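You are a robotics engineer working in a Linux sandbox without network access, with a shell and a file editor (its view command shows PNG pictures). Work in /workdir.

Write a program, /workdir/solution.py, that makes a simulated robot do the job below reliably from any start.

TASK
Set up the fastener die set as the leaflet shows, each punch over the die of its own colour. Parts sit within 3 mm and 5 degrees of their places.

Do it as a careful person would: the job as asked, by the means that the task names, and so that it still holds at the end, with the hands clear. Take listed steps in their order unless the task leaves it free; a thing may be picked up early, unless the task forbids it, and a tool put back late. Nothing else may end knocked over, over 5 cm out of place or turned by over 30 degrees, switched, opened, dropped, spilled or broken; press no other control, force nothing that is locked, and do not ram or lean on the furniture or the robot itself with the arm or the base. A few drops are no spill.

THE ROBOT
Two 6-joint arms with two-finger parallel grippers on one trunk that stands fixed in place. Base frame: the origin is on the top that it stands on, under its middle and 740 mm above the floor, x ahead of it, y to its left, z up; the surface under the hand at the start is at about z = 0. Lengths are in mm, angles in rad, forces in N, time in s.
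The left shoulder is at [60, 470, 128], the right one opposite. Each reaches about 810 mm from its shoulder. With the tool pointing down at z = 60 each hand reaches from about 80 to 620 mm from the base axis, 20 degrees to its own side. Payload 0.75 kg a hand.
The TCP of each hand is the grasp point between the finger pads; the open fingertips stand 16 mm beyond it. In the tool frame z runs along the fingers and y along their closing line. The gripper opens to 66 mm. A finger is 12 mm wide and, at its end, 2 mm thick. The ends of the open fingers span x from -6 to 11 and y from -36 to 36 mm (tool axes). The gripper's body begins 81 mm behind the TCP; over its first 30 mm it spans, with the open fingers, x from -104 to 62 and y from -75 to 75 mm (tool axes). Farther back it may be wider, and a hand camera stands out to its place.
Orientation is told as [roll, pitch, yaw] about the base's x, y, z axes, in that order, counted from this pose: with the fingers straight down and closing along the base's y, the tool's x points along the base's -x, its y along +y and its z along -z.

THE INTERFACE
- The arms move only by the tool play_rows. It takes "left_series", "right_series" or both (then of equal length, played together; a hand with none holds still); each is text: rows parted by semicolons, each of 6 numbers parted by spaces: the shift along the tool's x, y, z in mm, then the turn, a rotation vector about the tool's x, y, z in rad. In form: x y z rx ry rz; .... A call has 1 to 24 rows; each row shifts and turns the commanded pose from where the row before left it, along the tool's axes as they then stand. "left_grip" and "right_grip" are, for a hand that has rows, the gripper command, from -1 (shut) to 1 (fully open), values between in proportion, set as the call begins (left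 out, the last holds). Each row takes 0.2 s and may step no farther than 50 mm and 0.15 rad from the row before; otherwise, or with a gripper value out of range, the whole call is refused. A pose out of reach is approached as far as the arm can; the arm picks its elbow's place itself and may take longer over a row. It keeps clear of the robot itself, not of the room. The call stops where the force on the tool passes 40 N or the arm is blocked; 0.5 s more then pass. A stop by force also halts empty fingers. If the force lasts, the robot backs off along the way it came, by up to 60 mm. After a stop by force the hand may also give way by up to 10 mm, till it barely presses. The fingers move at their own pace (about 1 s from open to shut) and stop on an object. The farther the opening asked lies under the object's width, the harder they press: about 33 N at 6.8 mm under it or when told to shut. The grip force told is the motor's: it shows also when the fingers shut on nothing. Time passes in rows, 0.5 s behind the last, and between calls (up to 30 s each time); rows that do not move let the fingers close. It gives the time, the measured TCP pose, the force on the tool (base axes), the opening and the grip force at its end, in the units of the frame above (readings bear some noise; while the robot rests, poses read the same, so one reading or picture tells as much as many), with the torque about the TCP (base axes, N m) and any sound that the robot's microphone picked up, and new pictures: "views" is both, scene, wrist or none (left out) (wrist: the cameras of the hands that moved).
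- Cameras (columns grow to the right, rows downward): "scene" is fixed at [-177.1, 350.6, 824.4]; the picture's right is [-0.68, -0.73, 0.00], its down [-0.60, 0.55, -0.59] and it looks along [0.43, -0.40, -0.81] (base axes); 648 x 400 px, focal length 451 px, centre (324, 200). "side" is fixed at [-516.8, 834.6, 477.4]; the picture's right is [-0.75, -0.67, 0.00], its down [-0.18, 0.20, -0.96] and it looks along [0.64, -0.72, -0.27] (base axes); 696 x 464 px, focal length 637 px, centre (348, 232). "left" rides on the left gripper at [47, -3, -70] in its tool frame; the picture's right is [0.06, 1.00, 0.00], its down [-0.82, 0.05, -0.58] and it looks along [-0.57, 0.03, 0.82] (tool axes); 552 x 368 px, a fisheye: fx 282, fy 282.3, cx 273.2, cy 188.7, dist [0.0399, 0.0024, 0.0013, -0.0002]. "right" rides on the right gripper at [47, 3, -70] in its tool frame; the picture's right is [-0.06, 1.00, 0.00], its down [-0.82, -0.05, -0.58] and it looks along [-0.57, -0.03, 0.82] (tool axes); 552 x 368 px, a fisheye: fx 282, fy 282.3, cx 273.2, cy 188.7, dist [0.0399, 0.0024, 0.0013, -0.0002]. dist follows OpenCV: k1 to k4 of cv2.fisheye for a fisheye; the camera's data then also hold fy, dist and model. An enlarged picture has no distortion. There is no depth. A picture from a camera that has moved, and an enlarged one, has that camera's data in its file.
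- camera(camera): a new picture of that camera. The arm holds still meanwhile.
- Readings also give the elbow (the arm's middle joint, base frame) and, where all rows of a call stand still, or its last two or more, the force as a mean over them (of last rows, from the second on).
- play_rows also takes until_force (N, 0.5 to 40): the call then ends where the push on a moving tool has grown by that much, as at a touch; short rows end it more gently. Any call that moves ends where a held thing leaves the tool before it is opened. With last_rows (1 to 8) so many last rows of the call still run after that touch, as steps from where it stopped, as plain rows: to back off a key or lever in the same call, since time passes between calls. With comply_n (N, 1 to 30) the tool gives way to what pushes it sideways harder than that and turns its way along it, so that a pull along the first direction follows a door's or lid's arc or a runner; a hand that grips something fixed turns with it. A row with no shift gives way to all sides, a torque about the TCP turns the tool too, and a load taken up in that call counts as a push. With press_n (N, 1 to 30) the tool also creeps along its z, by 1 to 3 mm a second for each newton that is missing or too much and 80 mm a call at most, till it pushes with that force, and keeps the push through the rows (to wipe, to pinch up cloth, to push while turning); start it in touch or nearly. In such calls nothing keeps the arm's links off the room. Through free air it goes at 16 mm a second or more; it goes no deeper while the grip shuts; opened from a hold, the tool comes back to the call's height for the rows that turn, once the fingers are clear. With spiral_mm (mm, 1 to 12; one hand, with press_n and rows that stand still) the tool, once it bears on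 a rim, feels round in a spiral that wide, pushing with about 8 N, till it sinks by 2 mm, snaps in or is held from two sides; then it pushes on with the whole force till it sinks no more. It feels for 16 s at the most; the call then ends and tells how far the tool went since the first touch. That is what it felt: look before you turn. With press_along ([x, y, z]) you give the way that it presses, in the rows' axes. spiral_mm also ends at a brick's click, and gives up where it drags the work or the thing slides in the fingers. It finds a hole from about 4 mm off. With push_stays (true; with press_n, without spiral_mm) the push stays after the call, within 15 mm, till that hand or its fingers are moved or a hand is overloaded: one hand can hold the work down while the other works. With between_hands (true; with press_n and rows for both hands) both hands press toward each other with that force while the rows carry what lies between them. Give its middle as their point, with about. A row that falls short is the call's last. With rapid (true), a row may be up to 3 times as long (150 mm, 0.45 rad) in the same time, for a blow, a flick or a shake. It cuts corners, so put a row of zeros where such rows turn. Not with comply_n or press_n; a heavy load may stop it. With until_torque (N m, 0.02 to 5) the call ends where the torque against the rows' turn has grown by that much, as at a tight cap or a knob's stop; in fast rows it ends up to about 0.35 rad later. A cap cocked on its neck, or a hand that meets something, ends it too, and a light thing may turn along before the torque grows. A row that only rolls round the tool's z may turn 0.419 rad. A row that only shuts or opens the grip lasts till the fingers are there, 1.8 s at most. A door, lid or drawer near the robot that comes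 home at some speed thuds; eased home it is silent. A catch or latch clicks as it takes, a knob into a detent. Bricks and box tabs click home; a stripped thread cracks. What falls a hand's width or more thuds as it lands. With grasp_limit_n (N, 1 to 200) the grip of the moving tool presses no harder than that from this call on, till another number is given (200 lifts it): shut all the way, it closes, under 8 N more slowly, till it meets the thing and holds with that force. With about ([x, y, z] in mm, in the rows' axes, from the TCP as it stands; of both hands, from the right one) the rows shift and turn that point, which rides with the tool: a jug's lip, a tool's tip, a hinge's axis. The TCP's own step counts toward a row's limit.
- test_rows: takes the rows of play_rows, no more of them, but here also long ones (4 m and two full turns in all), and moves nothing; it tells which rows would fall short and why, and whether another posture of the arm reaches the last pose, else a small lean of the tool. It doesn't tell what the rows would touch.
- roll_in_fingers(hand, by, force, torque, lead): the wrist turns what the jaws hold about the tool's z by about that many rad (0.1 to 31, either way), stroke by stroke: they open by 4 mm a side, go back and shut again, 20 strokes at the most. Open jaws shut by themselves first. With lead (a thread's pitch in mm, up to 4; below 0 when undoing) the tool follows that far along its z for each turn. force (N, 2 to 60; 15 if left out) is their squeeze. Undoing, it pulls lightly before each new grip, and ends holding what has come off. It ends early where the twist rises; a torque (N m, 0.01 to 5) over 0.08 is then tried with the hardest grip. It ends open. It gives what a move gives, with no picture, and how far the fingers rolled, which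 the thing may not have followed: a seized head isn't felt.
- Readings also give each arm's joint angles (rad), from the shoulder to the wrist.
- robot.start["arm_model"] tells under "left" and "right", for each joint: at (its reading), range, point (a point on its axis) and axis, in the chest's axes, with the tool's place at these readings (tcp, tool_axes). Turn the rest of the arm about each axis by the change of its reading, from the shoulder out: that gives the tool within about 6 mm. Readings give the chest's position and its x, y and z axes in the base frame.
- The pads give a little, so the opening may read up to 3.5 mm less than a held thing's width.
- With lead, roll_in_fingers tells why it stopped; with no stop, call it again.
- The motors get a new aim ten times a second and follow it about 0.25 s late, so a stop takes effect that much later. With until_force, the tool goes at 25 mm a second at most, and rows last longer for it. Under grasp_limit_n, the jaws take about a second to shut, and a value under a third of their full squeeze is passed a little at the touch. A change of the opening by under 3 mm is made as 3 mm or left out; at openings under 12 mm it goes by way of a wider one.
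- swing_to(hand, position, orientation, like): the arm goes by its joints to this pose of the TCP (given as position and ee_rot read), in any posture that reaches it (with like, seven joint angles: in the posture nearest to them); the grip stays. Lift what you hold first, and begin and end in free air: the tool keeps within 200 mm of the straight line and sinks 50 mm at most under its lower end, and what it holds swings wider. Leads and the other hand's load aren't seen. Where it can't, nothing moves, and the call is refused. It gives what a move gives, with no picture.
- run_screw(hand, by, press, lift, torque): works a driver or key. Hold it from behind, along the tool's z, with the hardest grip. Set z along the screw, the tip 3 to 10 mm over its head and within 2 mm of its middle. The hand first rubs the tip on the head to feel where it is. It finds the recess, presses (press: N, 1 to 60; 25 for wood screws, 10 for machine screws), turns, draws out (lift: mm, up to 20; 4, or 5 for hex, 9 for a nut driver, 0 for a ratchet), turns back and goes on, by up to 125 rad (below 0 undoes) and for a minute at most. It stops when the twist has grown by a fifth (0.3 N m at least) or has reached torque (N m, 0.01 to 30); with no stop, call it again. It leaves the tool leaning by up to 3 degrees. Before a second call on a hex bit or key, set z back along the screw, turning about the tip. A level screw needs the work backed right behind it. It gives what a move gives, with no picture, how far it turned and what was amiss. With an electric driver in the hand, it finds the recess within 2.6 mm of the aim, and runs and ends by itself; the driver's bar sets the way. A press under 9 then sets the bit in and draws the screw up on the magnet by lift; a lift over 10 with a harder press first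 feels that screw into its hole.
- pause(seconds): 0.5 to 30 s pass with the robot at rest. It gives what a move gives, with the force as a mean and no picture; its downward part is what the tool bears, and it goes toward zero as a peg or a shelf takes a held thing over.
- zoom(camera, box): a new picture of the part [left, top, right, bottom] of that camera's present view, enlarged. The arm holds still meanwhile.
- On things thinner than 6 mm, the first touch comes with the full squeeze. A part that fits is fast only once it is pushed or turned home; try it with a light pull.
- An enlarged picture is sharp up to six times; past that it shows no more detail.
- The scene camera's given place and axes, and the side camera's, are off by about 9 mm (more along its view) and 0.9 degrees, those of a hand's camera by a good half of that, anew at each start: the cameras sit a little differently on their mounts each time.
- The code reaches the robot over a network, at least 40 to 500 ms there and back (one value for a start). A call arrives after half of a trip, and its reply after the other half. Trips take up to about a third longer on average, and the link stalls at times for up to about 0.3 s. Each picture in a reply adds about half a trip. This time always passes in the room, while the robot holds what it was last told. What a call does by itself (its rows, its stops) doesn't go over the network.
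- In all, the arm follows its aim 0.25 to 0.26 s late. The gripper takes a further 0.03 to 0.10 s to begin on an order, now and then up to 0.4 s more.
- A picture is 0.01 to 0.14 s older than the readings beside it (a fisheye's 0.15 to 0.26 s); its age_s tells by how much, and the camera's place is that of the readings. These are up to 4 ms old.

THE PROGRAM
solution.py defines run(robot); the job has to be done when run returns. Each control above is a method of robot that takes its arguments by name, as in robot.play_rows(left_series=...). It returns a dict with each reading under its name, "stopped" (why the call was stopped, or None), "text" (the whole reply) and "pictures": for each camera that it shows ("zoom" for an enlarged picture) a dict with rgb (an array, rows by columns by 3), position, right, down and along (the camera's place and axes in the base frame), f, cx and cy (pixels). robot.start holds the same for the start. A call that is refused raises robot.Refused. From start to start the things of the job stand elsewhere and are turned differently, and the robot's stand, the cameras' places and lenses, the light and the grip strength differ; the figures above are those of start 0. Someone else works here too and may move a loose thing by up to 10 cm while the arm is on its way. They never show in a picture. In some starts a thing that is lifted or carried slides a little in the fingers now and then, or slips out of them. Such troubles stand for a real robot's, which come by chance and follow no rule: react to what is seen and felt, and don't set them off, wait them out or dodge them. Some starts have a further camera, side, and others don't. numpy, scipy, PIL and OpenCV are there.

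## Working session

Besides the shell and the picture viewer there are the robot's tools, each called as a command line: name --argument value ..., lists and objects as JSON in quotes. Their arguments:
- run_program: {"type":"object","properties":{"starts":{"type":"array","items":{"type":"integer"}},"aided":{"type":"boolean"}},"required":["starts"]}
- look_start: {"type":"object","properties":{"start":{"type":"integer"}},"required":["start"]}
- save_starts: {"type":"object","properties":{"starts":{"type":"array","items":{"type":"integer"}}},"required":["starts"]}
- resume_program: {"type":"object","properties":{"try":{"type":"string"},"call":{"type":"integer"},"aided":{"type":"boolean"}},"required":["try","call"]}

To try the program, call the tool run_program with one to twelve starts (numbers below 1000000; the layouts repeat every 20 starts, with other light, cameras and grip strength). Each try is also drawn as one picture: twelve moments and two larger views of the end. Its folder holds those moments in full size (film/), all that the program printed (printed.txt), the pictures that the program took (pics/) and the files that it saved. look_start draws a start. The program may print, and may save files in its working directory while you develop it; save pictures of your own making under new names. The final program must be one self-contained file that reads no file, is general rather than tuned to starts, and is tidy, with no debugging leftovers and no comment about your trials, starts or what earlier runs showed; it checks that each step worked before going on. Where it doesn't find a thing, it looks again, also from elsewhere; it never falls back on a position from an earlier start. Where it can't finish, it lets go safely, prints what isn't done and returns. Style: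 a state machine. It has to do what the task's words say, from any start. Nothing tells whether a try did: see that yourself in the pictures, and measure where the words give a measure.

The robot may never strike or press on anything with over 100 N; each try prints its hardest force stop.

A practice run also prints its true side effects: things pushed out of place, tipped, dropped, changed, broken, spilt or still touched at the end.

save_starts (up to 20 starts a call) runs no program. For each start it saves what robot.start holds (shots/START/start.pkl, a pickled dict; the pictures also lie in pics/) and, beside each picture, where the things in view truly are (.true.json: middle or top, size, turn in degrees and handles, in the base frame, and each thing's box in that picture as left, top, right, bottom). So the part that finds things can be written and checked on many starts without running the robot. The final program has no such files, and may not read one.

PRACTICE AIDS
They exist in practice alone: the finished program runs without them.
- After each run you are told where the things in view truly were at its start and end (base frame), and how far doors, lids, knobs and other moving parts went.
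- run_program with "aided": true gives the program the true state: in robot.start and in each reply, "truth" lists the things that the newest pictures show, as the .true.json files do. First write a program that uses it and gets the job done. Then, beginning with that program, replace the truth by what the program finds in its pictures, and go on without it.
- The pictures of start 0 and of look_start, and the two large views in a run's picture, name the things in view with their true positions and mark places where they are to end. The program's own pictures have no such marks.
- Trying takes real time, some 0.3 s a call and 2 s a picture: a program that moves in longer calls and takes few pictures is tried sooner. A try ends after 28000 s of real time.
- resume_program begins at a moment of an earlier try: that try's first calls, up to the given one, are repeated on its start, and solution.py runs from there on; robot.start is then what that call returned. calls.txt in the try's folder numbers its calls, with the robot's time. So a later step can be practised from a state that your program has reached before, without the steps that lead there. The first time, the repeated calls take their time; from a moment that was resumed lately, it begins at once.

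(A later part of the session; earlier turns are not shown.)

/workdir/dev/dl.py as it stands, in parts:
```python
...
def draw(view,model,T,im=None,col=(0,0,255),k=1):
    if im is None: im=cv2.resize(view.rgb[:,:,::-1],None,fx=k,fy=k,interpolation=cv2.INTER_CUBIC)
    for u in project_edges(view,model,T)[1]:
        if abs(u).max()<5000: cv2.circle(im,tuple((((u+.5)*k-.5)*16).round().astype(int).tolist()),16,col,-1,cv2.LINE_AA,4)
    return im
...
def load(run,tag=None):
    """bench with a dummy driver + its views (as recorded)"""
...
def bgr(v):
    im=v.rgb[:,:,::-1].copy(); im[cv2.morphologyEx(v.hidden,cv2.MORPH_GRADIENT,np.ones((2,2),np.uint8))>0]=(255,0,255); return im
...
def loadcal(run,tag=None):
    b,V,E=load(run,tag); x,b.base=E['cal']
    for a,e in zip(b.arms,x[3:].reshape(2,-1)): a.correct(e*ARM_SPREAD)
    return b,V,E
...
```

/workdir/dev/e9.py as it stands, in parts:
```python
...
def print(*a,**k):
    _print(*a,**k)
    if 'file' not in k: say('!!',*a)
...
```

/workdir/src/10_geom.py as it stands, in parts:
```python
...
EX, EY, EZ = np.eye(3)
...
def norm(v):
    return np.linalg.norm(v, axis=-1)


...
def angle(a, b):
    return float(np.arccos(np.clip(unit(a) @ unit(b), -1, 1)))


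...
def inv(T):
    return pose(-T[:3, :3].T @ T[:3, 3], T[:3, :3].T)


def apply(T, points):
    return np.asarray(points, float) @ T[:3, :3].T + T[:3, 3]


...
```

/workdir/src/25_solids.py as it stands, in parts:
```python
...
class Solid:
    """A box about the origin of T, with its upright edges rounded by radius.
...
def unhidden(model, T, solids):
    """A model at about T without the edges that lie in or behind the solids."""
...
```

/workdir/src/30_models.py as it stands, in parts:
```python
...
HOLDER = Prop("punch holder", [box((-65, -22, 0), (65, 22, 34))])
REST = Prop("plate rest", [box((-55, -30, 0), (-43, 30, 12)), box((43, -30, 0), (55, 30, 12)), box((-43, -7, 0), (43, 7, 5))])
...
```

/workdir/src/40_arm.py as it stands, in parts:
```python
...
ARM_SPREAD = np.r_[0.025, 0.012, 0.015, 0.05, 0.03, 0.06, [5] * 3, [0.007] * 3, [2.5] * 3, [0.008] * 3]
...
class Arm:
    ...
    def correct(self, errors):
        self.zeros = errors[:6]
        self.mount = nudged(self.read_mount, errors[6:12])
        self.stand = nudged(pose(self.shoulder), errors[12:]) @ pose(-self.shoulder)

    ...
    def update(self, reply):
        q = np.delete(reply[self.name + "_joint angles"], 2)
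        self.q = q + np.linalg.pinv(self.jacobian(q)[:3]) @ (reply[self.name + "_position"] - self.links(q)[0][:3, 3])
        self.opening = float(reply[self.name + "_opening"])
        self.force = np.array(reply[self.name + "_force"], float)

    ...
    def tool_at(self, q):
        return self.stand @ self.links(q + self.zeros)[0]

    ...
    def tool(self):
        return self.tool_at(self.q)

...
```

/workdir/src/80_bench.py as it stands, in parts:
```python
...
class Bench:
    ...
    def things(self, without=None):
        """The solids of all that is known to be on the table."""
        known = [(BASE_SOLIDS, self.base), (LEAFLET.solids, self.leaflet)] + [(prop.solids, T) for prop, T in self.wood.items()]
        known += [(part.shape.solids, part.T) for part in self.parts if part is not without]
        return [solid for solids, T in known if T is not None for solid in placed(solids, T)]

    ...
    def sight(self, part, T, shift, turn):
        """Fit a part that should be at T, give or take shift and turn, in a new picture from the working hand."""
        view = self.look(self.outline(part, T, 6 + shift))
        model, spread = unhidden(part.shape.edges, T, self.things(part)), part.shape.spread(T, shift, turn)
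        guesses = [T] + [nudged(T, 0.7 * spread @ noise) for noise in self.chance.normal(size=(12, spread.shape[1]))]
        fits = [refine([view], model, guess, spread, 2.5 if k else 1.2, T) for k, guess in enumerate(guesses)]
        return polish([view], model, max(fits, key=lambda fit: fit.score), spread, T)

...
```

```bash
cd /workdir && grep -v learn runs/012_start303/say.txt | cut -c1-170
```

```text
0 == START  t=0 cpu=0
2 == FIND_BASE  t=1 cpu=0
9 == CALIBRATE  t=9 cpu=2
49 == SURVEY  t=122 cpu=6
123 == CALIBRATE  t=242 cpu=9
145 == FIND_PARTS  t=294 cpu=11
184   found snap die [208. -54.  12.] 0 eyelet die [  75. -105.   12.] 0 rivet die [ 129. -127.   11.] 0 left spring [37. 92. 20.] 0 right spring [105. -58.  19.] 179 pun
184 == CHOOSE  t=339 cpu=20
184   plan snap die right beta 0 open 36.0 stop None
184 == APPROACH snap die t=339 cpu=20
187   sight snap die v85 sup 0.84 seen 1.00 [ 0.3  0.2  0.1 -0.1 -0.1  0. ]
187 == GRASP snap die t=349 cpu=20
188   straight z=52.4 [ 1.1  1.4 -0.1  0.6 -0.1  0.5] F [-1.1  0.3  2.8]
188   settle [ 1.1  1.4 -0.1  0.6 -0.1  0.5] F [-1.1  0.3  2.8]
189   straight z=28.4 [ 0.1  0.9  0.5  0.1 -0.   0.2] F [0.8 0.1 3. ]
189   settle [ 0.1  0.9  0.5  0.1 -0.   0.2] F [0.8 0.1 3. ]
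191   grip 0 18.5
192   straight z=73.5 [-1.  -0.7 -4.5 -0.4  0.2 -0.1] F [ 0.2  0.3 -5.4]
192 == CARRY snap die t=359 cpu=20
194   sight snap die v86 sup 0.87 seen 0.67 [ 0.1  0.1  0.3 -0.1  0.   0. ]
197   sight snap die v87 sup 0.89 seen 0.67 [-0.4 -0.1  0.2 -0.  -0.1 -0. ]
197 == INSERT snap die t=367 cpu=21
198   straight z=58.8 [-0.3 -0.4 -0.4  0.1  0.1 -0.1] F [-1.7 -0.5  1.1]
200   seat v88 [ 0.  -0.1 -0.2  0.1  0.   0. ]
201   sight snap die v89 sup 0.88 seen 0.67 [-0.1  0.1 -0.  -0.   0.   0. ]
202   straight z=53.4 [-0.4  1.2  0.7 -0.  -0.1  0. ] F [-0.4  0.4  2.7]
204   settle [-0.5  0.1  0.6  0.3  0.2 -0. ] F [ 1.5  4.5 -2.2]
205   straight z=44.4 [ 0.1  0.5  1.   0.2  0.2 -0.2] F [1.  0.1 2.2]
206   straight z=39.4 [ 0.1  0.7  1.1  0.2  0.2 -0.2] F [ 0.8 -2.   5.4]
206 == RELEASE snap die t=380 cpu=21
208   grip 36.0 35.5
209   straight z=75.4 [-0.1 -0.7 -0.2  0.1  0.  -0.4] F [ 0.4  0.4 -4.5]
211   sight snap die v90 sup 0.91 seen 1.00 [ 0.6  0.2  0.1 -0.6 -0.2  0. ]
211 == CHOOSE  t=386 cpu=21
211   plan eyelet die right beta 0 open 36.0 stop None
211 == APPROACH eyelet die t=386 cpu=22
214   sight eyelet die v91 sup 0.84 seen 1.00 [ 0.6  0.5 -0.4 -0.1 -0.2  0. ]
214 == GRASP eyelet die t=393 cpu=23
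215   straight z=52.0 [ 0.8 -0.8  0.1 -0.  -0.2  0. ] F [ 1.6 -0.3  2.6]
215   settle [ 0.8 -0.8  0.1 -0.  -0.2  0. ] F [ 1.6 -0.3  2.6]
216   straight z=28.0 [-0.4  0.3  1.   0.  -0.   0. ] F [1.2 0.4 3.4]
216   settle [-0.4  0.3  1.   0.  -0.   0. ] F [1.2 0.4 3.4]
218   grip 0 18.5
219   straight z=73.8 [-0.3 -1.2 -1.9 -0.4 -0.1 -0.3] F [ 0.3  0.6 -4.9]
219 == CARRY eyelet die t=404 cpu=23
221   sight eyelet die v92 sup 0.92 seen 0.69 [-0.   0.5  0.4  0.2  0.1 -0. ]
225   sight eyelet die v93 sup 0.90 seen 0.67 [-0.   0.5  0.  -0.1  0.1  0. ]
225 == INSERT eyelet die t=414 cpu=23
226   straight z=59.0 [ 0.6 -0.2  0.3 -0.   0.  -0. ] F [2.  0.1 2.9]
228   seat v94 [-0.3  0.3  0.  -0.1 -0.1  0. ]
229   sight eyelet die v95 sup 0.89 seen 0.68 [-0.  -0.1  0.3 -0.   0.   0. ]
230   straight z=53.7 [ 0.3 -0.1  0.5  0.1  0.1  0.1] F [1.5 0.1 3. ]
230   settle [ 0.3 -0.1  0.5  0.1  0.1  0.1] F [1.5 0.1 3. ]
231   straight z=44.7 [ 0.2  0.1  0.6 -0.1 -0.1  0.1] F [ 1.5 -0.3  3. ]
232   straight z=39.7 [ 0.  -0.1  1.   0.2 -0.3  0.1] F [-1.1  0.7  5.3]
232 == RELEASE eyelet die t=424 cpu=23
234   grip 36.0 35.5
235   straight z=75.7 [ 0.1 -0.2  0.2  0.2 -0.   0.2] F [ 0.4  0.3 -4. ]
237   sight eyelet die v96 sup 0.91 seen 1.00 [ 0.1 -0.2 -0.3  0.4  0.5  0. ]
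237 == CHOOSE  t=430 cpu=23
237   plan rivet die right beta 0 open 36.0 stop None
237 == APPROACH rivet die t=430 cpu=24
240   sight rivet die v97 sup 0.74 seen 1.00 [ 0.3  1.1  0.5 -0.1  0.   0. ]
240 == GRASP rivet die t=437 cpu=24
241   straight z=52.1 [-0.4  0.1  0.   0.2 -0.  -0.4] F [ 0.2 -0.2  4.2]
241   settle [-0.4  0.1  0.   0.2 -0.  -0.4] F [ 0.2 -0.2  4.2]
242   straight z=28.1 [ 0.  -0.7 -1.1 -0.  -0.1 -0.2] F [-0.6  0.   2.9]
242   settle [ 0.  -0.7 -1.1 -0.  -0.1 -0.2] F [-0.6  0.   2.9]
244   grip 0 18.5
245   straight z=71.9 [-0.2  0.2 -0.8 -0.3  0.1 -0. ] F [-0.4  0.6 -5.2]
245 == CARRY rivet die t=447 cpu=24
247   sight rivet die v98 sup 0.91 seen 0.65 [-0.2 -0.2  0.7 -0.1 -0.1  0. ]
250   sight rivet die v99 sup 0.84 seen 0.66 [-0.3 -0.1 -1.3 -0.1 -0.1 -0. ]
250 == INSERT rivet die t=454 cpu=25
251   straight z=56.7 [ 0.1 -0.5  0.4  0.1 -0.3  0.2] F [ 0.2 -1.1  3.5]
253   seat v100 [-0.4  0.3 -0.  -0.1 -0.2 -0. ]
254   sight rivet die v101 sup 0.88 seen 0.66 [ 0.4 -0.2 -0.1  0.2 -0.   0. ]
255   straight z=53.1 [ 0.3 -0.   0.5  0.2 -0.2  0.1] F [ 1.7 -0.7  2.8]
255   settle [ 0.3 -0.   0.5  0.2 -0.2  0.1] F [ 1.7 -0.7  2.8]
256   straight z=44.1 [ 0.4 -0.4 -0.3 -0.1  0.  -0. ] F [1.3 0.3 2.3]
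257   straight z=39.1 [ 0.4 -0.3  1.   0.  -0.  -0. ] F [-0.2 -1.7  7.8]
257 == RELEASE rivet die t=464 cpu=25
259   grip 36.0 35.5
260   straight z=75.1 [-0.2 -0.3  0.8 -0.  -0.3 -0.4] F [ 1.8 -0.7 -4.5]
262   sight rivet die v102 sup 0.84 seen 1.00 [0.1 0.1 0.  0.4 0.5 0. ]
262 == CHOOSE  t=471 cpu=25
262   plan left spring right beta 5 open 37.6 stop None
262 == APPROACH left spring t=471 cpu=25
265   sight left spring v103 sup 0.84 seen 1.00 [ 0.7  0.4 -0.5  0.3 -1.9 -0. ]
265 == GRASP left spring t=477 cpu=26
266   straight z=61.0 [-0.  -2.7 -8.  -1.  -0.2 -0.1] F [-0.2 -1.2  2.1]
267   straight z=61.0 [-0.7  0.4 -1.4  0.2 -0.   0.1] F [-0.8 17.5 -0.4]
267   settle [-0.7  0.4 -1.4  0.2 -0.   0.1] F [-0.8 17.5 -0.4]
268   straight z=37.0 [-0.5 -2.4 -5.  -0.6  0.2  0.2] F [-0.1 -5.8  1.3]
269   straight z=37.0 [ 0.8 -2.3 -2.8 -0.6 -0.2 -0.2] F [-0.5  3.9 -3.7]
270   settle [ 0.2 -0.5 -1.1 -0.  -0.1 -0.2] F [-0.7  8.3 -2.8]
272   grip 0 20.5
273   straight z=81.2 [-0.3 -0.8 -1.6  0.   0.  -0.2] F [ 0.4  0.5 -4.9]
273 == CARRY left spring t=493 cpu=26
275   sight left spring v104 sup 0.76 seen 0.72 [ 0.6 -0.7 -0.5  0.1 -0.1  0. ]
278   sight left spring v105 sup 0.77 seen 0.72 [ 0.1 -0.4 -0.  -0.  -0.1 -0. ]
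278 == INSERT left spring t=501 cpu=26
279   straight z=139.7 [ 0.5  3.1  4.4  0.3 -0.1  0.6] F [0.1 0.  2.8]
281   seat v106 [ 0.2 -0.  -0.3 -0.1 -0.1 -0.1]
282   sight left spring v107 sup 0.76 seen 0.72 [-0.1  0.3 -0.1 -0.  -0.1 -0. ]
283   straight z=134.6 [ 0.8  1.8  2.4  0.5 -0.1  0.1] F [-0.9  0.9  2.6]
286   settle [-0.2  0.1 -0.2 -0.1  0.3  0.2] F [-1.4 -0.8  1.3]
287   straight z=125.6 [0.  1.8 0.6 0.2 0.3 0.2] F [1.  0.1 2.8]
288   straight z=111.6 [-0.2  0.8  1.1  0.1  0.1  0.2] F [0.8 0.9 2.5]
289   straight z=97.6 [ 0.2  1.2  0.9 -0.2  0.1  0.3] F [ 0.7 -1.2  3.2]
290   straight z=83.6 [ 0.1  0.9  1.2 -0.2  0.1  0.4] F [ 0.  -1.9  3.1]
291   straight z=69.6 [ 0.3  1.1  0.  -0.2  0.   0.2] F [-1.1 -0.9  4.2]
292   straight z=57.6 [ 0.3  0.8  0.5 -0.3 -0.   0. ] F [-0.4 -0.9  2.9]
292 == RELEASE left spring t=526 cpu=26
294   grip 37.6 37.2
295   straight z=156.6 [ 1.2  3.1  3.6  0.1 -0.2 -0.3] F [ 0.1  0.7 -4.2]
297   sight left spring v108 sup 0.76 seen 1.00 [ 0.8  1.1 -0.2  4.2 -1.2  0. ]
297 == CHOOSE  t=534 cpu=27
297   plan right spring right beta 0 open 37.6 stop None
297 == APPROACH right spring t=534 cpu=27
300   sight right spring v109 sup 0.76 seen 1.00 [ 0.4  1.5 -0.   2.3  0.3 -0. ]
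300 == GRASP right spring t=539 cpu=27
301   straight z=61.4 [-1.5 -0.4 -1.6 -0.2  0.   0.3] F [-0.6  0.8  2. ]
301   settle [-1.5 -0.4 -1.6 -0.2  0.   0.3] F [-0.6  0.8  2. ]
302   straight z=37.4 [-0.5 -0.8  0.  -0.1  0.3  0.1] F [-1.   1.9  3.1]
302   settle [-0.5 -0.8  0.  -0.1  0.3  0.1] F [-1.   1.9  3.1]
304   grip 0 20.2
305   straight z=82.4 [-0.2  0.2 -0.6  0.2  0.1 -0.2] F [-0.5  1.4 -5.2]
305 == CARRY right spring t=549 cpu=27
307   sight right spring v110 sup 0.67 seen 0.72 [-0.6 -0.3 -0.2 -0.8 -0.   0. ]
311   sight right spring v111 sup 0.68 seen 0.72 [ 0.3 -0.6  0.1 -0.3 -0.2  0. ]
311 == INSERT right spring t=559 cpu=28
312   straight z=141.0 [ 0.8 -0.9  1.3  0.1 -0.1 -0.1] F [ 1.3 -1.   2.8]
314   seat v112 [-0.4 -0.2 -0.2  0.2 -0.1 -0. ]
315   sight right spring v113 sup 0.68 seen 0.72 [-0.1  0.3 -0.  -0.   0.2 -0. ]
316   straight z=135.7 [ 0.   0.4  1.  -0.  -0.2 -0.1] F [ 0.4 -0.4  3.1]
316   settle [ 0.   0.4  1.  -0.  -0.2 -0.1] F [ 0.4 -0.4  3.1]
317   straight z=126.7 [ 0.4 -0.3  0.1  0.3 -0.3 -0.2] F [0.8 1.4 2.8]
318   straight z=112.7 [ 0.3 -0.3 -0.   0.2 -0.3  0.4] F [2.9 0.6 2.1]
319   straight z=98.7 [ 0.4 -0.2  0.1  0.4 -0.4  0.2] F [ 0.7 -2.3  3.3]
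320   straight z=84.7 [ 0.4 -0.3 -0.3  0.3 -0.2 -0. ] F [ 1.1 -1.6  3.2]
321   straight z=70.7 [ 0.5 -0.4 -0.9  0.3 -0.2  0. ] F [0.6 0.3 3.2]
322   straight z=58.7 [ 0.3 -0.4  0.9  0.3 -0.2  0. ] F [1.2 0.7 6.7]
322 == RELEASE right spring t=579 cpu=28
324   grip 37.6 37.2
325   straight z=157.7 [ 0.5 -0.2 -0.6  0.4 -0.3 -0.4] F [ 0.8 -0.1 -3.8]
327   sight right spring v114 sup 0.78 seen 1.00 [ 1.6 -0.1 -0.2 -0.8 -5.9 -0. ]
327 == CHOOSE  t=588 cpu=28
327   plan right spring right beta 5 open 37.6 stop None
327 == APPROACH right spring t=588 cpu=29
330   sight right spring v115 sup 0.75 seen 1.00 [-0.2  0.  -0.1 -0.5 -0.  -0.1]
330 == GRASP right spring t=592 cpu=29
331   straight z=83.3 [-0.2 -0.  -0.4  0.   0.3  0.1] F [ 0.3 -0.9  2. ]
331   settle [-0.2 -0.  -0.4  0.   0.3  0.1] F [ 0.3 -0.9  2. ]
332   straight z=59.3 [ 0.6  0.6 -0.7 -0.5 -0.   0. ] F [ 0.7 -0.2  1.9]
332   settle [ 0.6  0.6 -0.7 -0.5 -0.   0. ] F [ 0.7 -0.2  1.9]
334   grip 0 20.2
335   straight z=102.8 [ 0.  -0.2 -0.4 -0.1  0.   0.2] F [-1.2 -1.2 -5.2]
335 == CARRY right spring t=602 cpu=29
337   sight right spring v116 sup 0.61 seen 0.83 [-2.2  0.7 -2.9 -2.3 -3.2 -0.2]
338 !! CARRY: the right arm was stopped: stopped in row 5 (right hand): the force on the tool passed its limit at 52 N (the readings are from after the stop); the command
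338 == RECOVER right spring t=606 cpu=30
340   straight z=150.0 [-0.8 -0.7 -0.5  0.3 -0.4 -0.3] F [ 0.2 -0.2 -5.5]
340 == CARRY right spring t=610 cpu=30
342   sight right spring v117 sup 0.65 seen 0.83 [ 0.5  0.4 -0.3  0.7 -2.   0.3]
345   sight right spring v118 sup 0.64 seen 0.83 [ 0.3 -0.1 -0.7  0.   0.   0. ]
345 == INSERT right spring t=615 cpu=30
346   straight z=141.8 [-0.8 -0.8 -1.   0.  -0.3  0.1] F [-0.5  0.1  2.9]
348   seat v119 [-0.3  0.  -0.1  0.1 -0.1 -0. ]
349   sight right spring v120 sup 0.64 seen 0.83 [ 0.2  0.2 -0.2 -0.   0.  -0. ]
351   settle [ 0.   0.3  0.3 -0.1  0.4 -0.1] F [ 4.5  4.5 -0.8]
352   straight z=128.5 [ 0.6  0.1 -0.3 -0.2  0.1 -0.1] F [-0.8 -1.4  2.2]
353   straight z=114.5 [ 0.9  0.8  2.5 -0.2 -0.2  0. ] F [ 2.3  0.1 10.2]
354   straight z=100.5 [-0.4  0.   1.  -0.3  0.5 -0. ] F [-2.7 -0.1  7.3]
355   straight z=86.5 [-1.3  0.   0.5 -0.3  0.7  0. ] F [-3.5  0.   5.5]
356   straight z=72.5 [-1.2 -0.1  0.1 -0.5  0.9  0.2] F [-3.   0.2  4.8]
357   straight z=60.5 [-1.  -0.2 -0.1 -0.5  0.8  0.1] F [-3.6  0.9  5.2]
357 == RELEASE right spring t=638 cpu=30
359   grip 37.6 37.2
360   straight z=159.5 [ 1.   0.5  2.   0.1 -0.3 -0.2] F [ 0.4 -0.7 -3.9]
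362   sight right spring v121 sup 0.85 seen 1.00 [ 0.5  0.3  0.1  0.5 -0.5  0. ]
362 == CHOOSE  t=646 cpu=31
362 == VERIFY  t=646 cpu=31
371 == CHOOSE  t=663 cpu=31
371   plan punch plate right beta 0 open 58.0 stop None
371 == APPROACH punch plate t=663 cpu=31
374   sight punch plate v125 sup 0.89 seen 0.76 [ 0.8  0.1 -1.1  0.3 -0.6  0.1]
374 == GRASP punch plate t=668 cpu=32
375   straight z=42.2 [ 1.3  0.1 -0.6  0.1  0.  -0. ] F [ 1.6 -0.2  3.3]
375   settle [ 1.3  0.1 -0.6  0.1  0.  -0. ] F [ 1.6 -0.2  3.3]
376   straight z=18.2 [ 1.2  0.  -0.6 -0.   0.1 -0.2] F [ 1.3 -0.3  2.9]
379   settle [ 0.2  0.3 -0.5 -0.  -0.4 -0.2] F [ 7.1  3.6 -3.4]
381   grip 0 41.5
382   straight z=62.8 [-0.8 -0.6 -2.5 -0.3  0.6 -0. ] F [ 0.7 -0.1 -7.7]
382 == CARRY punch plate t=683 cpu=32
384   sight punch plate v126 sup 0.90 seen 0.72 [-0.   0.7 -0.5  0.1  0.1  0. ]
387   sight punch plate v127 sup 0.91 seen 0.64 [-0.1  0.   0.2 -0.3  0.5 -0.1]
387 == INSERT punch plate t=689 cpu=32
388   straight z=121.4 [-0.4 -0.3  1.1 -0.1 -0.2  0.1] F [-0.3 -0.2  0.9]
390   seat v128 [0. 0. 0. 0. 0. 0.]
391   sight punch plate v129 sup 0.91 seen 0.68 [ 0.1  0.4  0.1  0.  -0.   0. ]
392   straight z=116.1 [-0.3  1.1  0.3  0.2  0.3 -0.6] F [-1.5  0.8  0.2]
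399   settle [-1.3  1.1 -0.6  0.4 -0.2 -0.1] F [ 2.1  1.3 -0.5]
400   straight z=107.1 [-0.1  0.  -0.2  0.4  0.2 -0. ] F [0.9 1.9 1. ]
401   straight z=93.1 [ 0.2  0.3 -0.   0.4 -0.2 -0. ] F [ 1.4 -0.3  2.6]
402   straight z=79.1 [-0.1  0.2  0.7  0.2 -0.1  0. ] F [ 0.9 -0.1  3. ]
402 == RELEASE punch plate t=711 cpu=32
404   grip 58.0 57.5
405   straight z=138.1 [-1.  -0.3  1.6  0.4  0.  -0. ] F [-0.3  1.3 -4.4]
407   sight punch plate v130 sup 0.89 seen 0.78 [ 0.   0.  -0.6 -0.2  0.3  0. ]
407 == CHOOSE  t=718 cpu=32
407   plan snap punch right beta 0 open 35.0 stop None
407 == APPROACH snap punch t=718 cpu=33
410   sight snap punch v131 sup 0.79 seen 1.00 [ 0.2 -0.2 -0.1 -0.   0.   0. ]
410 == GRASP snap punch t=724 cpu=33
411   straight z=65.8 [ 1.7 -1.4 -1.  -0.3 -0.2  0. ] F [ 0.7 -0.3  3.1]
412   settle [ 0.1 -1.2 -0.9 -0.2  0.2 -0.3] F [ 4.4  2.2 -0.2]
413   straight z=41.8 [ 0.4  0.3 -0.9  0.1  0.3  0. ] F [ 0.1 -0.3  2.3]
413   settle [ 0.4  0.3 -0.9  0.1  0.3  0. ] F [ 0.1 -0.3  2.3]
415   grip 0 17.5
416   straight z=85.9 [-0.3  1.1 -0.9  0.1  0.3  0.2] F [ 0.9 -1.5 -5.7]
416 == CARRY snap punch t=736 cpu=33
418   sight snap punch v132 sup 0.87 seen 0.62 [-0.1  0.   0.2  0.6  0.3 -0. ]
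421   sight snap punch v133 sup 0.93 seen 0.62 [ 0.3 -0.1  0.2  0.1  0.   0. ]
421 == INSERT snap punch t=743 cpu=33
422   straight z=125.0 [-1.   0.3  0.5  0.1 -0.1  0.2] F [-0.9  0.8  1.6]
424   seat v134 [-0.6 -0.1 -0.4  0.1 -0.1  0. ]
425   sight snap punch v135 sup 0.92 seen 0.62 [-0.4  0.2  0.1 -0.1 -0.1 -0. ]
426   straight z=119.2 [ 0.7  0.4  0.7  0.  -0.1 -0.2] F [-1.2  0.5  2.6]
430   settle [ 0.3  0.2 -0.3  0.3 -0.1 -0.2] F [ 2.6  5.3 -1.3]
431   straight z=110.2 [-0.5 -0.3 -1.3  0.   0.3  0.1] F [-1.3  1.1  0.9]
432   straight z=96.2 [-0.3  0.2 -0.1 -0.   0.3 -0.2] F [1.2 0.1 2.5]
433   straight z=91.7 [-0.2  0.5  2.1  0.1  0.2 -0.2] F [-0.5 -1.5  8.2]
433 == RELEASE snap punch t=760 cpu=34
435   grip 35.0 34.0
436   straight z=141.2 [-1.1 -1.5 -0.4 -0.1 -0.1 -0.2] F [ 0.2 -1.3 -3.7]
438   sight snap punch v136 sup 0.90 seen 1.00 [ 0.1  0.8  1.  -0.1 -0.  -0. ]
438 == CHOOSE  t=766 cpu=34
438   plan eyelet punch right beta 0 open 35.0 stop None
438 == APPROACH eyelet punch t=766 cpu=34
441   sight eyelet punch v137 sup 0.84 seen 1.00 [ 0.1  0.7 -0.  -0.2 -0.   0. ]
441 == GRASP eyelet punch t=772 cpu=34
442   straight z=65.5 [-0.7  0.2 -0.1  0.3  0.1 -0.2] F [0.2 0.4 3. ]
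442   settle [-0.7  0.2 -0.1  0.3  0.1 -0.2] F [0.2 0.4 3. ]
443   straight z=41.5 [ 0.9  0.7 -1.  -0.1 -0.1 -0.2] F [ 0.6 -0.1  4.1]
444   settle [ 0.1 -0.6 -1.1 -0.5  0.1  0.4] F [ 2.4  4.1 -0.7]
446   grip 0 17.5
447   straight z=85.4 [-1.   0.4 -1.5 -0.3  0.   0.1] F [ 1.2  0.3 -4.5]
447 == CARRY eyelet punch t=783 cpu=34
449   sight eyelet punch v138 sup 0.91 seen 0.64 [ 0.8 -0.2  0.2  0.1  0.  -0. ]
452   sight eyelet punch v139 sup 0.95 seen 0.62 [ 0.6 -0.   0.1 -0.1 -0.3 -0. ]
452 == INSERT eyelet punch t=791 cpu=35
453   straight z=124.6 [-0.4 -0.2  0.9  0.5 -0.1  0. ] F [0.5 0.5 1.7]
455   seat v140 [-0.5  0.7  0.   0.   0.  -0. ]
456   sight eyelet punch v141 sup 0.94 seen 0.65 [ 0.1 -0.1  0.3 -0.   0.   0. ]
457   straight z=119.3 [ 0.2  1.   0.4  0.1 -0.1 -0.2] F [0.9 0.6 2.5]
461   settle [-0.4 -0.2 -0.9 -0.3 -0.2 -0.1] F [-0.5  0.8  1. ]
462   straight z=110.3 [ 0.5  0.   1.  -0.1  0.1  0.2] F [-1.6  0.4  3.5]
463   straight z=96.3 [ 0.3  0.4  0.3 -0.   0.1  0.1] F [ 0.8 -0.8  2.5]
464   straight z=91.8 [ 0.5  0.1  1.6 -0.1  0.1  0. ] F [-1.2 -1.6  8.3]
464 == RELEASE eyelet punch t=809 cpu=35
466   grip 35.0 34.5
467   straight z=141.3 [ 0.4  0.3  0.4  0.2 -0.   0.1] F [ 2.  -0.3 -4.2]
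469   sight eyelet punch v142 sup 0.88 seen 1.00 [ 0.3 -0.1  0.3 -0.1 -0.1  0. ]
469 == CHOOSE  t=816 cpu=35
469   plan rivet punch right beta 0 open 35.0 stop None
469 == APPROACH rivet punch t=816 cpu=36
472   sight rivet punch v143 sup 0.89 seen 1.00 [ 0.2  0.1  0.5 -0.2 -0.   0. ]
472 == GRASP rivet punch t=821 cpu=36
473   straight z=65.8 [ 0.6  0.2 -0.3  0.1  0.1  0.2] F [ 0.3 -0.3  2.8]
473   settle [ 0.6  0.2 -0.3  0.1  0.1  0.2] F [ 0.3 -0.3  2.8]
474   straight z=41.8 [-0.   0.7  0.1 -0.  -0.   0.1] F [ 0.7 -1.   3.5]
474   settle [-0.   0.7  0.1 -0.  -0.   0.1] F [ 0.7 -1.   3.5]
476   grip 0 17.5
477   straight z=86.2 [-0.6 -1.1 -1.9 -0.4  0.3  0.2] F [-0.2 -0.4 -5.2]
477 == CARRY rivet punch t=831 cpu=36
479   sight rivet punch v144 sup 0.86 seen 0.61 [-0.1  0.1  0.6 -1.1 -0.4  0. ]
482   sight rivet punch v145 sup 0.95 seen 0.63 [ 0.   0.  -0.2 -0.3  0.3  0. ]
482 == INSERT rivet punch t=840 cpu=36
483   straight z=125.5 [ 0.8 -0.2  1.2  0.1 -0.   0.1] F [-0.5  1.   2.5]
485   seat v146 [ 0.1  0.4 -0.3  0.   0.1  0. ]
486   sight rivet punch v147 sup 0.96 seen 0.62 [-0.4 -0.1  0.   0.   0.  -0. ]
487   straight z=120.4 [-0.3 -0.3 -0.4 -0.   0.2 -0. ] F [1.4 0.4 2.3]
487   settle [-0.3 -0.3 -0.4 -0.   0.2 -0. ] F [1.4 0.4 2.3]
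488   straight z=111.4 [-0.6  0.4  0.6 -0.1 -0.1 -0.1] F [ 0.8 -1.2  1.3]
489   straight z=97.4 [-0.   0.3  0.2  0.1 -0.2  0.3] F [0.3 1.1 2.8]
490   straight z=92.9 [ 0.   0.2  1.4  0.1 -0.3  0.3] F [-1.   0.4  7.2]
490 == RELEASE rivet punch t=852 cpu=37
492   grip 35.0 34.5
493   straight z=142.4 [-0.9 -0.3  0.4  0.3 -0.2 -0.2] F [ 1.3  0.2 -4.5]
495   sight rivet punch v148 sup 0.88 seen 1.00 [ 0.5  0.1  0.5 -0.3 -0.3  0. ]
495 == CHOOSE  t=858 cpu=37
495 == VERIFY  t=858 cpu=37
504 == CHOOSE  t=874 cpu=37
504 == FINISH  t=874 cpu=37
505 !! The die set is set up.
```

View /workdir/runs/012_start303/film.png

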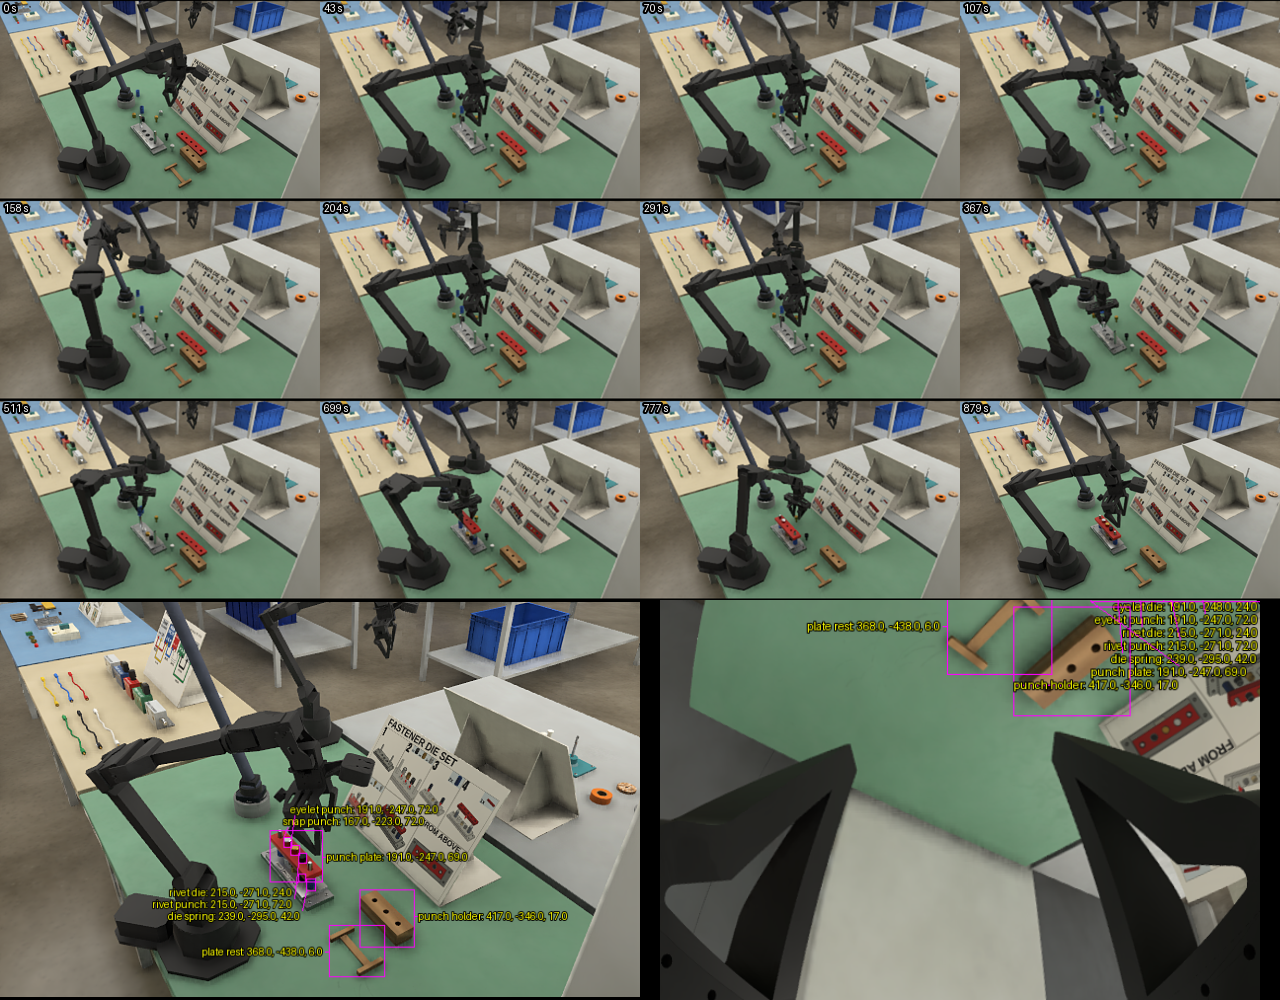

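```bash
cd /workdir && grep -v learn runs/012_start300/say.txt | grep -A75 "plan left spring" | grep -v "straight\|settle" | cut -c1-150; grep -n "sight right spring" runs/012_start300/say.txt | awk '{print $1,$5,$7}' | tr '\n' ';' | cut -c1-2500
```

```text
266   plan left spring left beta -5 open 37.6 stop None
266 == APPROACH left spring t=454 cpu=30
269   sight left spring v100 sup 0.71 seen 1.00 [ 0.8 -0.4 -0.7 -1.  -1.1 -0. ]
269 == GRASP left spring t=459 cpu=30
274   grip 0 20.1
275 == CARRY left spring t=470 cpu=30
277   sight left spring v101 sup 0.64 seen 0.70 [ 0.9 -1.7  1.3 -0.5 -0.  -0. ]
280   sight left spring v102 sup 0.64 seen 0.70 [ 0.1 -0.  -0.4 -0.1  0.  -0. ]
280 == INSERT left spring t=476 cpu=30
283   seat v103 [ 0.4  0.1 -0.5 -0.2  0.2 -0.1]
284   sight left spring v104 sup 0.63 seen 0.71 [-0.3  0.3  0.3 -0.3  0.5 -0. ]
298 == RELEASE left spring t=505 cpu=31
300   grip 37.6 37.2
303   sight left spring v105 sup 0.72 seen 1.00 [ 0.1 -0.6 -0.1 -1.6 -1.8  0. ]
303 == CHOOSE  t=513 cpu=31
303   plan right spring right beta -9 open 37.6 stop None
303 == APPROACH right spring t=513 cpu=31
307   sight right spring v106 sup 0.66 seen 1.00 [ 0.7  0.4 -0.   0.7 -1.4  0. ]
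307 == GRASP right spring t=524 cpu=31
313   grip 0 20.1
314 == CARRY right spring t=536 cpu=32
316   sight right spring v107 sup 0.48 seen 0.77 [ 2.7  2.   0.3  4.6 -4.7  0.1]
317   sight right spring v108 sup 0.46 seen 0.74 [ 5.1  5.  -2.4  7.5 -6.5  0.1]
318   sight right spring v109 sup 0.48 seen 0.69 [ 3.3  3.7 -0.6  3.6 -6.8  0.1]
318 !! CARRY: the right spring cannot be made out in the fingers
318 == RECOVER right spring t=538 cpu=32
320 == CARRY right spring t=543 cpu=32
322   sight right spring v110 sup 0.51 seen 0.70 [ 1.5  2.6  0.9  3.1 -6.5  0.1]
323   sight right spring v111 sup 0.52 seen 0.72 [ 0.9  2.1  0.5  5.7 -9.5  0.1]
324   sight right spring v112 sup 0.45 seen 0.84 [ 14.   12.  -11.1 -12.2  19.5  -0.3]
324 !! CARRY: the right spring cannot be made out in the fingers
324 == RECOVER right spring t=544 cpu=32
326 == CARRY right spring t=547 cpu=32
328   sight right spring v113 sup 0.53 seen 0.70 [ 1.6  2.4  0.3  2.9 -6.5  0.1]
329   sight right spring v114 sup 0.43 seen 0.80 [ 1.8  4.5 -0.  -0.5 -8.8  0.1]
330   sight right spring v115 sup 0.47 seen 0.73 [ 3.3  3.1 -2.2  3.1 -4.3  0.1]
330 !! CARRY: the right spring cannot be made out in the fingers
330 == RECOVER right spring t=548 cpu=33
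331 == CARRY right spring t=550 cpu=33
332   sight right spring v116 sup 0.52 seen 0.70 [ 1.6  2.4  0.5  3.  -6.5  0.1]
333   sight right spring v117 sup 0.47 seen 0.78 [ 3.   2.6 -1.   3.8 -4.2  0.1]
334   sight right spring v118 sup 0.55 seen 0.63 [ -1.8  -0.1   6.3  13.3 -15.4   0.2]
334 !! CARRY: the right spring cannot be made out in the fingers
334 == RECOVER right spring t=550 cpu=33
335 == CARRY right spring t=552 cpu=33
336   sight right spring v119 sup 0.54 seen 0.71 [ 1.6  2.4  0.3  2.9 -6.6  0.1]
337   sight right spring v120 sup 0.45 seen 0.72 [ 3.6  4.3 -2.1  5.6 -5.2  0.1]
338   sight right spring v121 sup 0.51 seen 0.71 [ 2.7  2.5 -0.7  3.8 -4.6  0.1]
338 !! CARRY: the right spring cannot be made out in the fingers
338 == RECOVER right spring t=552 cpu=34
339 == CARRY right spring t=554 cpu=34
340   sight right spring v122 sup 0.53 seen 0.70 [ 1.6  2.4  0.4  3.  -6.5  0.1]
341   sight right spring v123 sup 0.59 seen 0.76 [ -1.9   0.    2.4  11.9 -17.3   0.2]
135:307 v106 0.66;145:316 v107 0.48;146:317 v108 0.46;147:318 v109 0.48;152:322 v110 0.51;153:323 v111 0.52;154:324 v112 0.45;159:328 v113 0.53;160:329 v114 0.43;161:330 v115 0.47;165:332 v116 0.52;166:333 v117 0.47;167:334 v118 0.55;171:336 v119 0.54;172:337 v120 0.45;173:338 v121 0.51;177:340 v122 0.53;178:341 v123 0.59;179:342 v124 0.52;183:344 v125 0.53;184:345 v126 0.44;185:346 v127 0.46;189:348 v128 0.52;190:349 v129 0.60;191:352 v130 0.59;192:353 v131 0.59;193:354 v132 0.62;201:362 v133 0.36;212:411 v152 0.02;223:454 v171 0.67;232:461 v172 0.61;233:464 v173 0.61;237:468 v175 0.59;238:469 v176 0.60;239:470 v177 0.58;244:474 v178 0.59;245:475 v179 0.59;246:476 v180 0.55;250:478 v181 0.60;251:479 v182 0.58;252:480 v183 0.56;256:482 v184 0.59;257:483 v185 0.64;258:486 v186 0.61;262:490 v188 0.59;263:491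 v189 0.55;264:492 v190 0.57;269:496 v191 0.61;270:499 v192 0.61;278:506 v193 0.57;282:509 v194 0.66;291:516 v195 0.59;292:517 v196 0.60;293:518 v197 0.61;294:521 v198 0.63;298:525 v200 0.61;306:534 v201 0.61;307:537 v202 0.61;311:541 v204 0.61;319:553 v205 0.60;320:554 v206 0.59;321:555 v207 0.62;322:558 v208 0.59;323:559 v209 0.59;324:560 v210 0.63;328:564 v212 0.59;329:565 v213 0.61;337:578 v214 0.59;338:579 v215 0.60;339:582 v216 0.59;340:583 v217 0.61;344:587 v219 0.63;352:594 v220 0.60;353:595 v221 0.58;354:596 v222 0.60;355:599 v223 0.59;356:600 v224 0.60;364:607 v225 0.63;368:610 v226 0.56;377:617 v227 0.58;378:618 v228 0.51;379:619 v229 0.46;384:623 v230 0.58;385:624 v231 0.58;386:625 v232 0.43;390:627 v233 0.57;391:628 v234 0.59;392:629 v235 0.44;396:631 v236 0.58;397:632 v237 0.48;398:633 v238 0.43;402:635 v239 0.57;403:636 v240 0.51;404:637 v241 0.58;408:639 v242 0.58;409:640 v243 0.59;410:641 v244 0.52;414:643 v245 0.59;415:644 v246 0.46;416:645 v247 0.45;420:647 v248 0.58;421:648 v249 0.47;422:649 v250 0.48;426:651 v251 0.58;427:652 v252 0.57;428:653 v253 0.45;432:655 v254 0.58;433:656 v255 0.49;434:657 v256 0.52;438:659 v257 0.59;439:660 v258 0.53;440:661 v259 0.57;444:663 v260 0.58;445:664 v261 0.51;446:665 v262 0.45;450:667 v263 0.58;451:668 v264 0.60;452:669 v265 0.48;
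```

```bash
cd /workdir && cat tmp/mont.py; cat >> dev/dl.py <<'EOF'
def show(run,ids,out='tmp/v.png',cols=4,scale=.55):
    b,V,E=load(run,list(ids)); ims=[]
    for v in V:
        im=bgr(v); cv2.putText(im,'%d %s'%(v.index,v.tag),(5,25),0,.8,(0,255,255),2); ims.append(im)
    grid(ims,out,cols,scale)
def grid(ims,out='tmp/v.png',cols=4,scale=.55):
    ims=[cv2.resize(i,None,fx=scale,fy=scale,interpolation=cv2.INTER_AREA) for i in ims]
    while len(ims)%cols: ims.append(ims[0]*0)
    cv2.imwrite(out,np.vstack([np.hstack(ims[i:i+cols]) for i in range(0,len(ims),cols)]))
EOF
python -c "
exec(open('dev/dl.py').read())
show('runs/012_start303',[103,104,106,108,110,113,114,116])"
```

```text
import cv2,numpy as np,sys
def mont(files,cols,out,scale=1.0):
    ims=[cv2.imread(f) if isinstance(f,str) else f for f in files]
    if scale!=1: ims=[cv2.resize(i,None,fx=scale,fy=scale,interpolation=cv2.INTER_AREA if scale<1 else cv2.INTER_CUBIC) for i in ims]
    h=max(i.shape[0] for i in ims);w=max(i.shape[1] for i in ims)
    rows=(len(ims)+cols-1)//cols
    M=np.zeros((rows*h,cols*w,3),np.uint8)
    for k,i in enumerate(ims):
        M[(k//cols)*h:(k//cols)*h+i.shape[0],(k%cols)*w:(k%cols)*w+i.shape[1]]=i
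        cv2.putText(M,str(k),((k%cols)*w+3,(k//cols)*h+15),0,0.5,(0,255,255),1)
    cv2.imwrite(out,M)
if __name__=='__main__':
    mont(sys.argv[4:],int(sys.argv[2]),sys.argv[1],float(sys.argv[3]))
```

View /workdir/tmp/v.png

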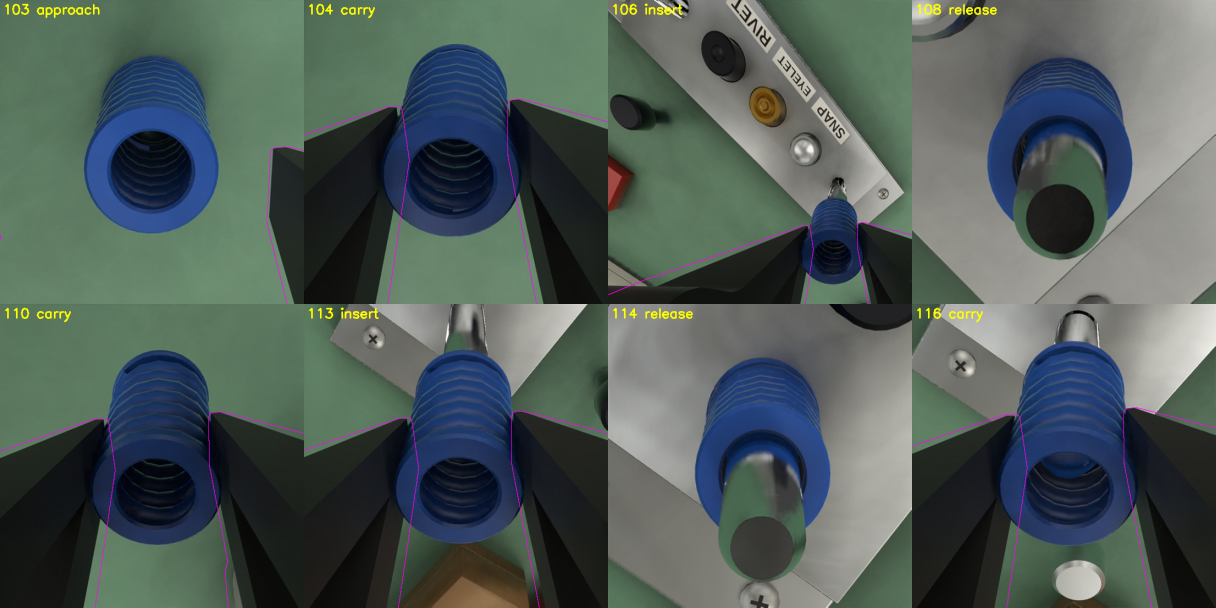

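```bash
cd /workdir && cat >> dev/dl.py <<'EOF'
def restore(b,s):
    """put a bench into the state of a snapshot"""
    if s['x'] is not None:
        for a,e in zip(b.arms,s['x'][3:].reshape(2,-1)): a.correct(e*ARM_SPREAD)
    b.base,b.leaflet,b.bare=s['base'],s['leaflet'],s['bare']; b.wood={p:s['wood'][p.name] for p in (HOLDER,REST) if p.name in s['wood']}
    b.beyond=[Solid(T,h,opaque=False) for T,h in s['beyond']]
    for p,(T,se) in zip(b.parts,s['parts']): p.T,p.seated=T,se
    for a,q in zip(b.arms,s['q']): a.q=q
    b.working=b.arms[s['working']=='right']
def snap_at(E,call): return [s for s in E['snaps'] if s['call']<call][-1]
def part(b,name): return next(p for p in b.parts if p.name==name)
EOF
cat > tmp/a.py <<'EOF'
exec(open('dev/dl.py').read())
ims=[]
for run,ids in (('runs/012_start300',[101,106,107,172,190,250]),('runs/012_start303',[108,114])):
    b,V,E=load(run,ids)
    for v in V:
        s=snap_at(E,v.meta['call']); restore(b,s); p=part(b,s['part'])
        T=v.arm.tool_at(v.q)@s['held'] if s['held'] is not None and v.tag!='release' else p.T if p.T is not None else b.base@p.seat
        b.look=lambda pts:v
        f=b.sight(p,T,1.5,.05); print(v.index,v.tag,f.support,f.seen)
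        im=draw(v,unhidden(p.shape.edges,T,b.things(p)),f.T,bgr(v)); im=draw(v,p.shape.edges,T,im,(0,255,255)); ims.append(im)
grid(ims,scale=.62)
EOF
python tmp/a.py
```

```text
101 carry 0.6476476195524031 0.697986577181208
106 approach 0.6358856883711912 1.0
107 carry 0.5343147688620057 0.7054794520547946
172 carry 0.5980540013667666 0.6622516556291391
190 insert 0.5745256538250503 0.8079470198675497
250 carry 0.5778537868813451 0.773972602739726
108 release 0.6723208679784348 1.0
114 release 0.78692392315444 1.0
```

View /workdir/tmp/v.png

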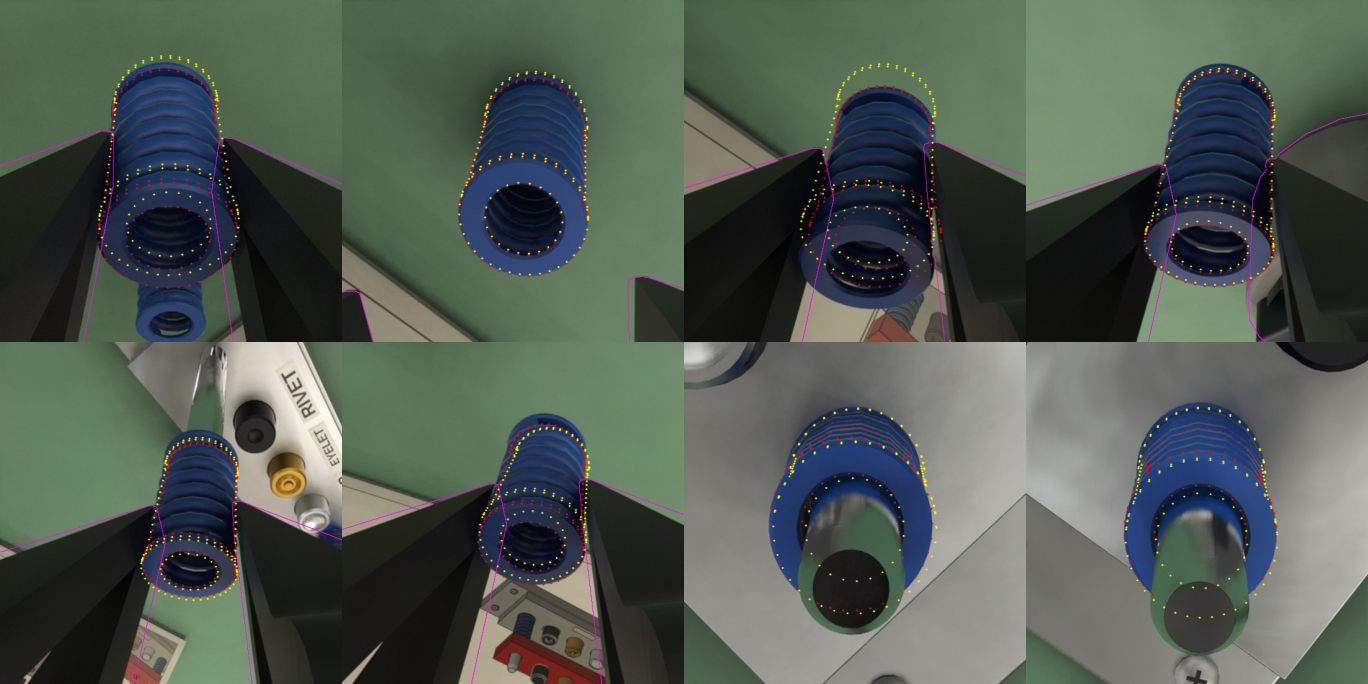

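```bash
cd /workdir && cat > tmp/b.py <<'EOF'
exec(open('dev/dl.py').read())
run='runs/012_start300'
L=pickle.load(open(run+'/log.pkl','rb')); b,V,E=loadcal(run,[0]); a=b.arms[1]; last=None
for i,(n,k,d) in enumerate(L):
    if 'left_position' in d: a.update(d)
    if i>305 and n=='zoom':
        for t in d.get('truth') or []:
            if t['name']=='die spring' and norm(a.tool[:3,3]-t['centre'])<30:
                if last is None: print(t)
                c=apply(inv(a.tool),t['centre'])
                if last is None or norm(c-last)>1.5: print(i,c.round(1),t['tilt'],round(57.3*angle(a.tool[:3,2],-EZ)),a.opening); last=c
EOF
python tmp/b.py
```

```text
{'name': 'die spring', 'centre': [427.0, -24.0, 61.0], 'size': [22.0, 22.0, 40.0], 'yaw': -79.0, 'tilt': 1, 'foot_top_z': [41.0, 81.0]}
316 [ 2.3 -0.2 13.1] 1 10 20.1
461 [ 6.8  1.7 15.9] 0 17 20.5
464 [ 7.5 -0.8 16. ] 2 15 20.5
521 [ 6.7  0.1 14.8] 3 4 20.1
```

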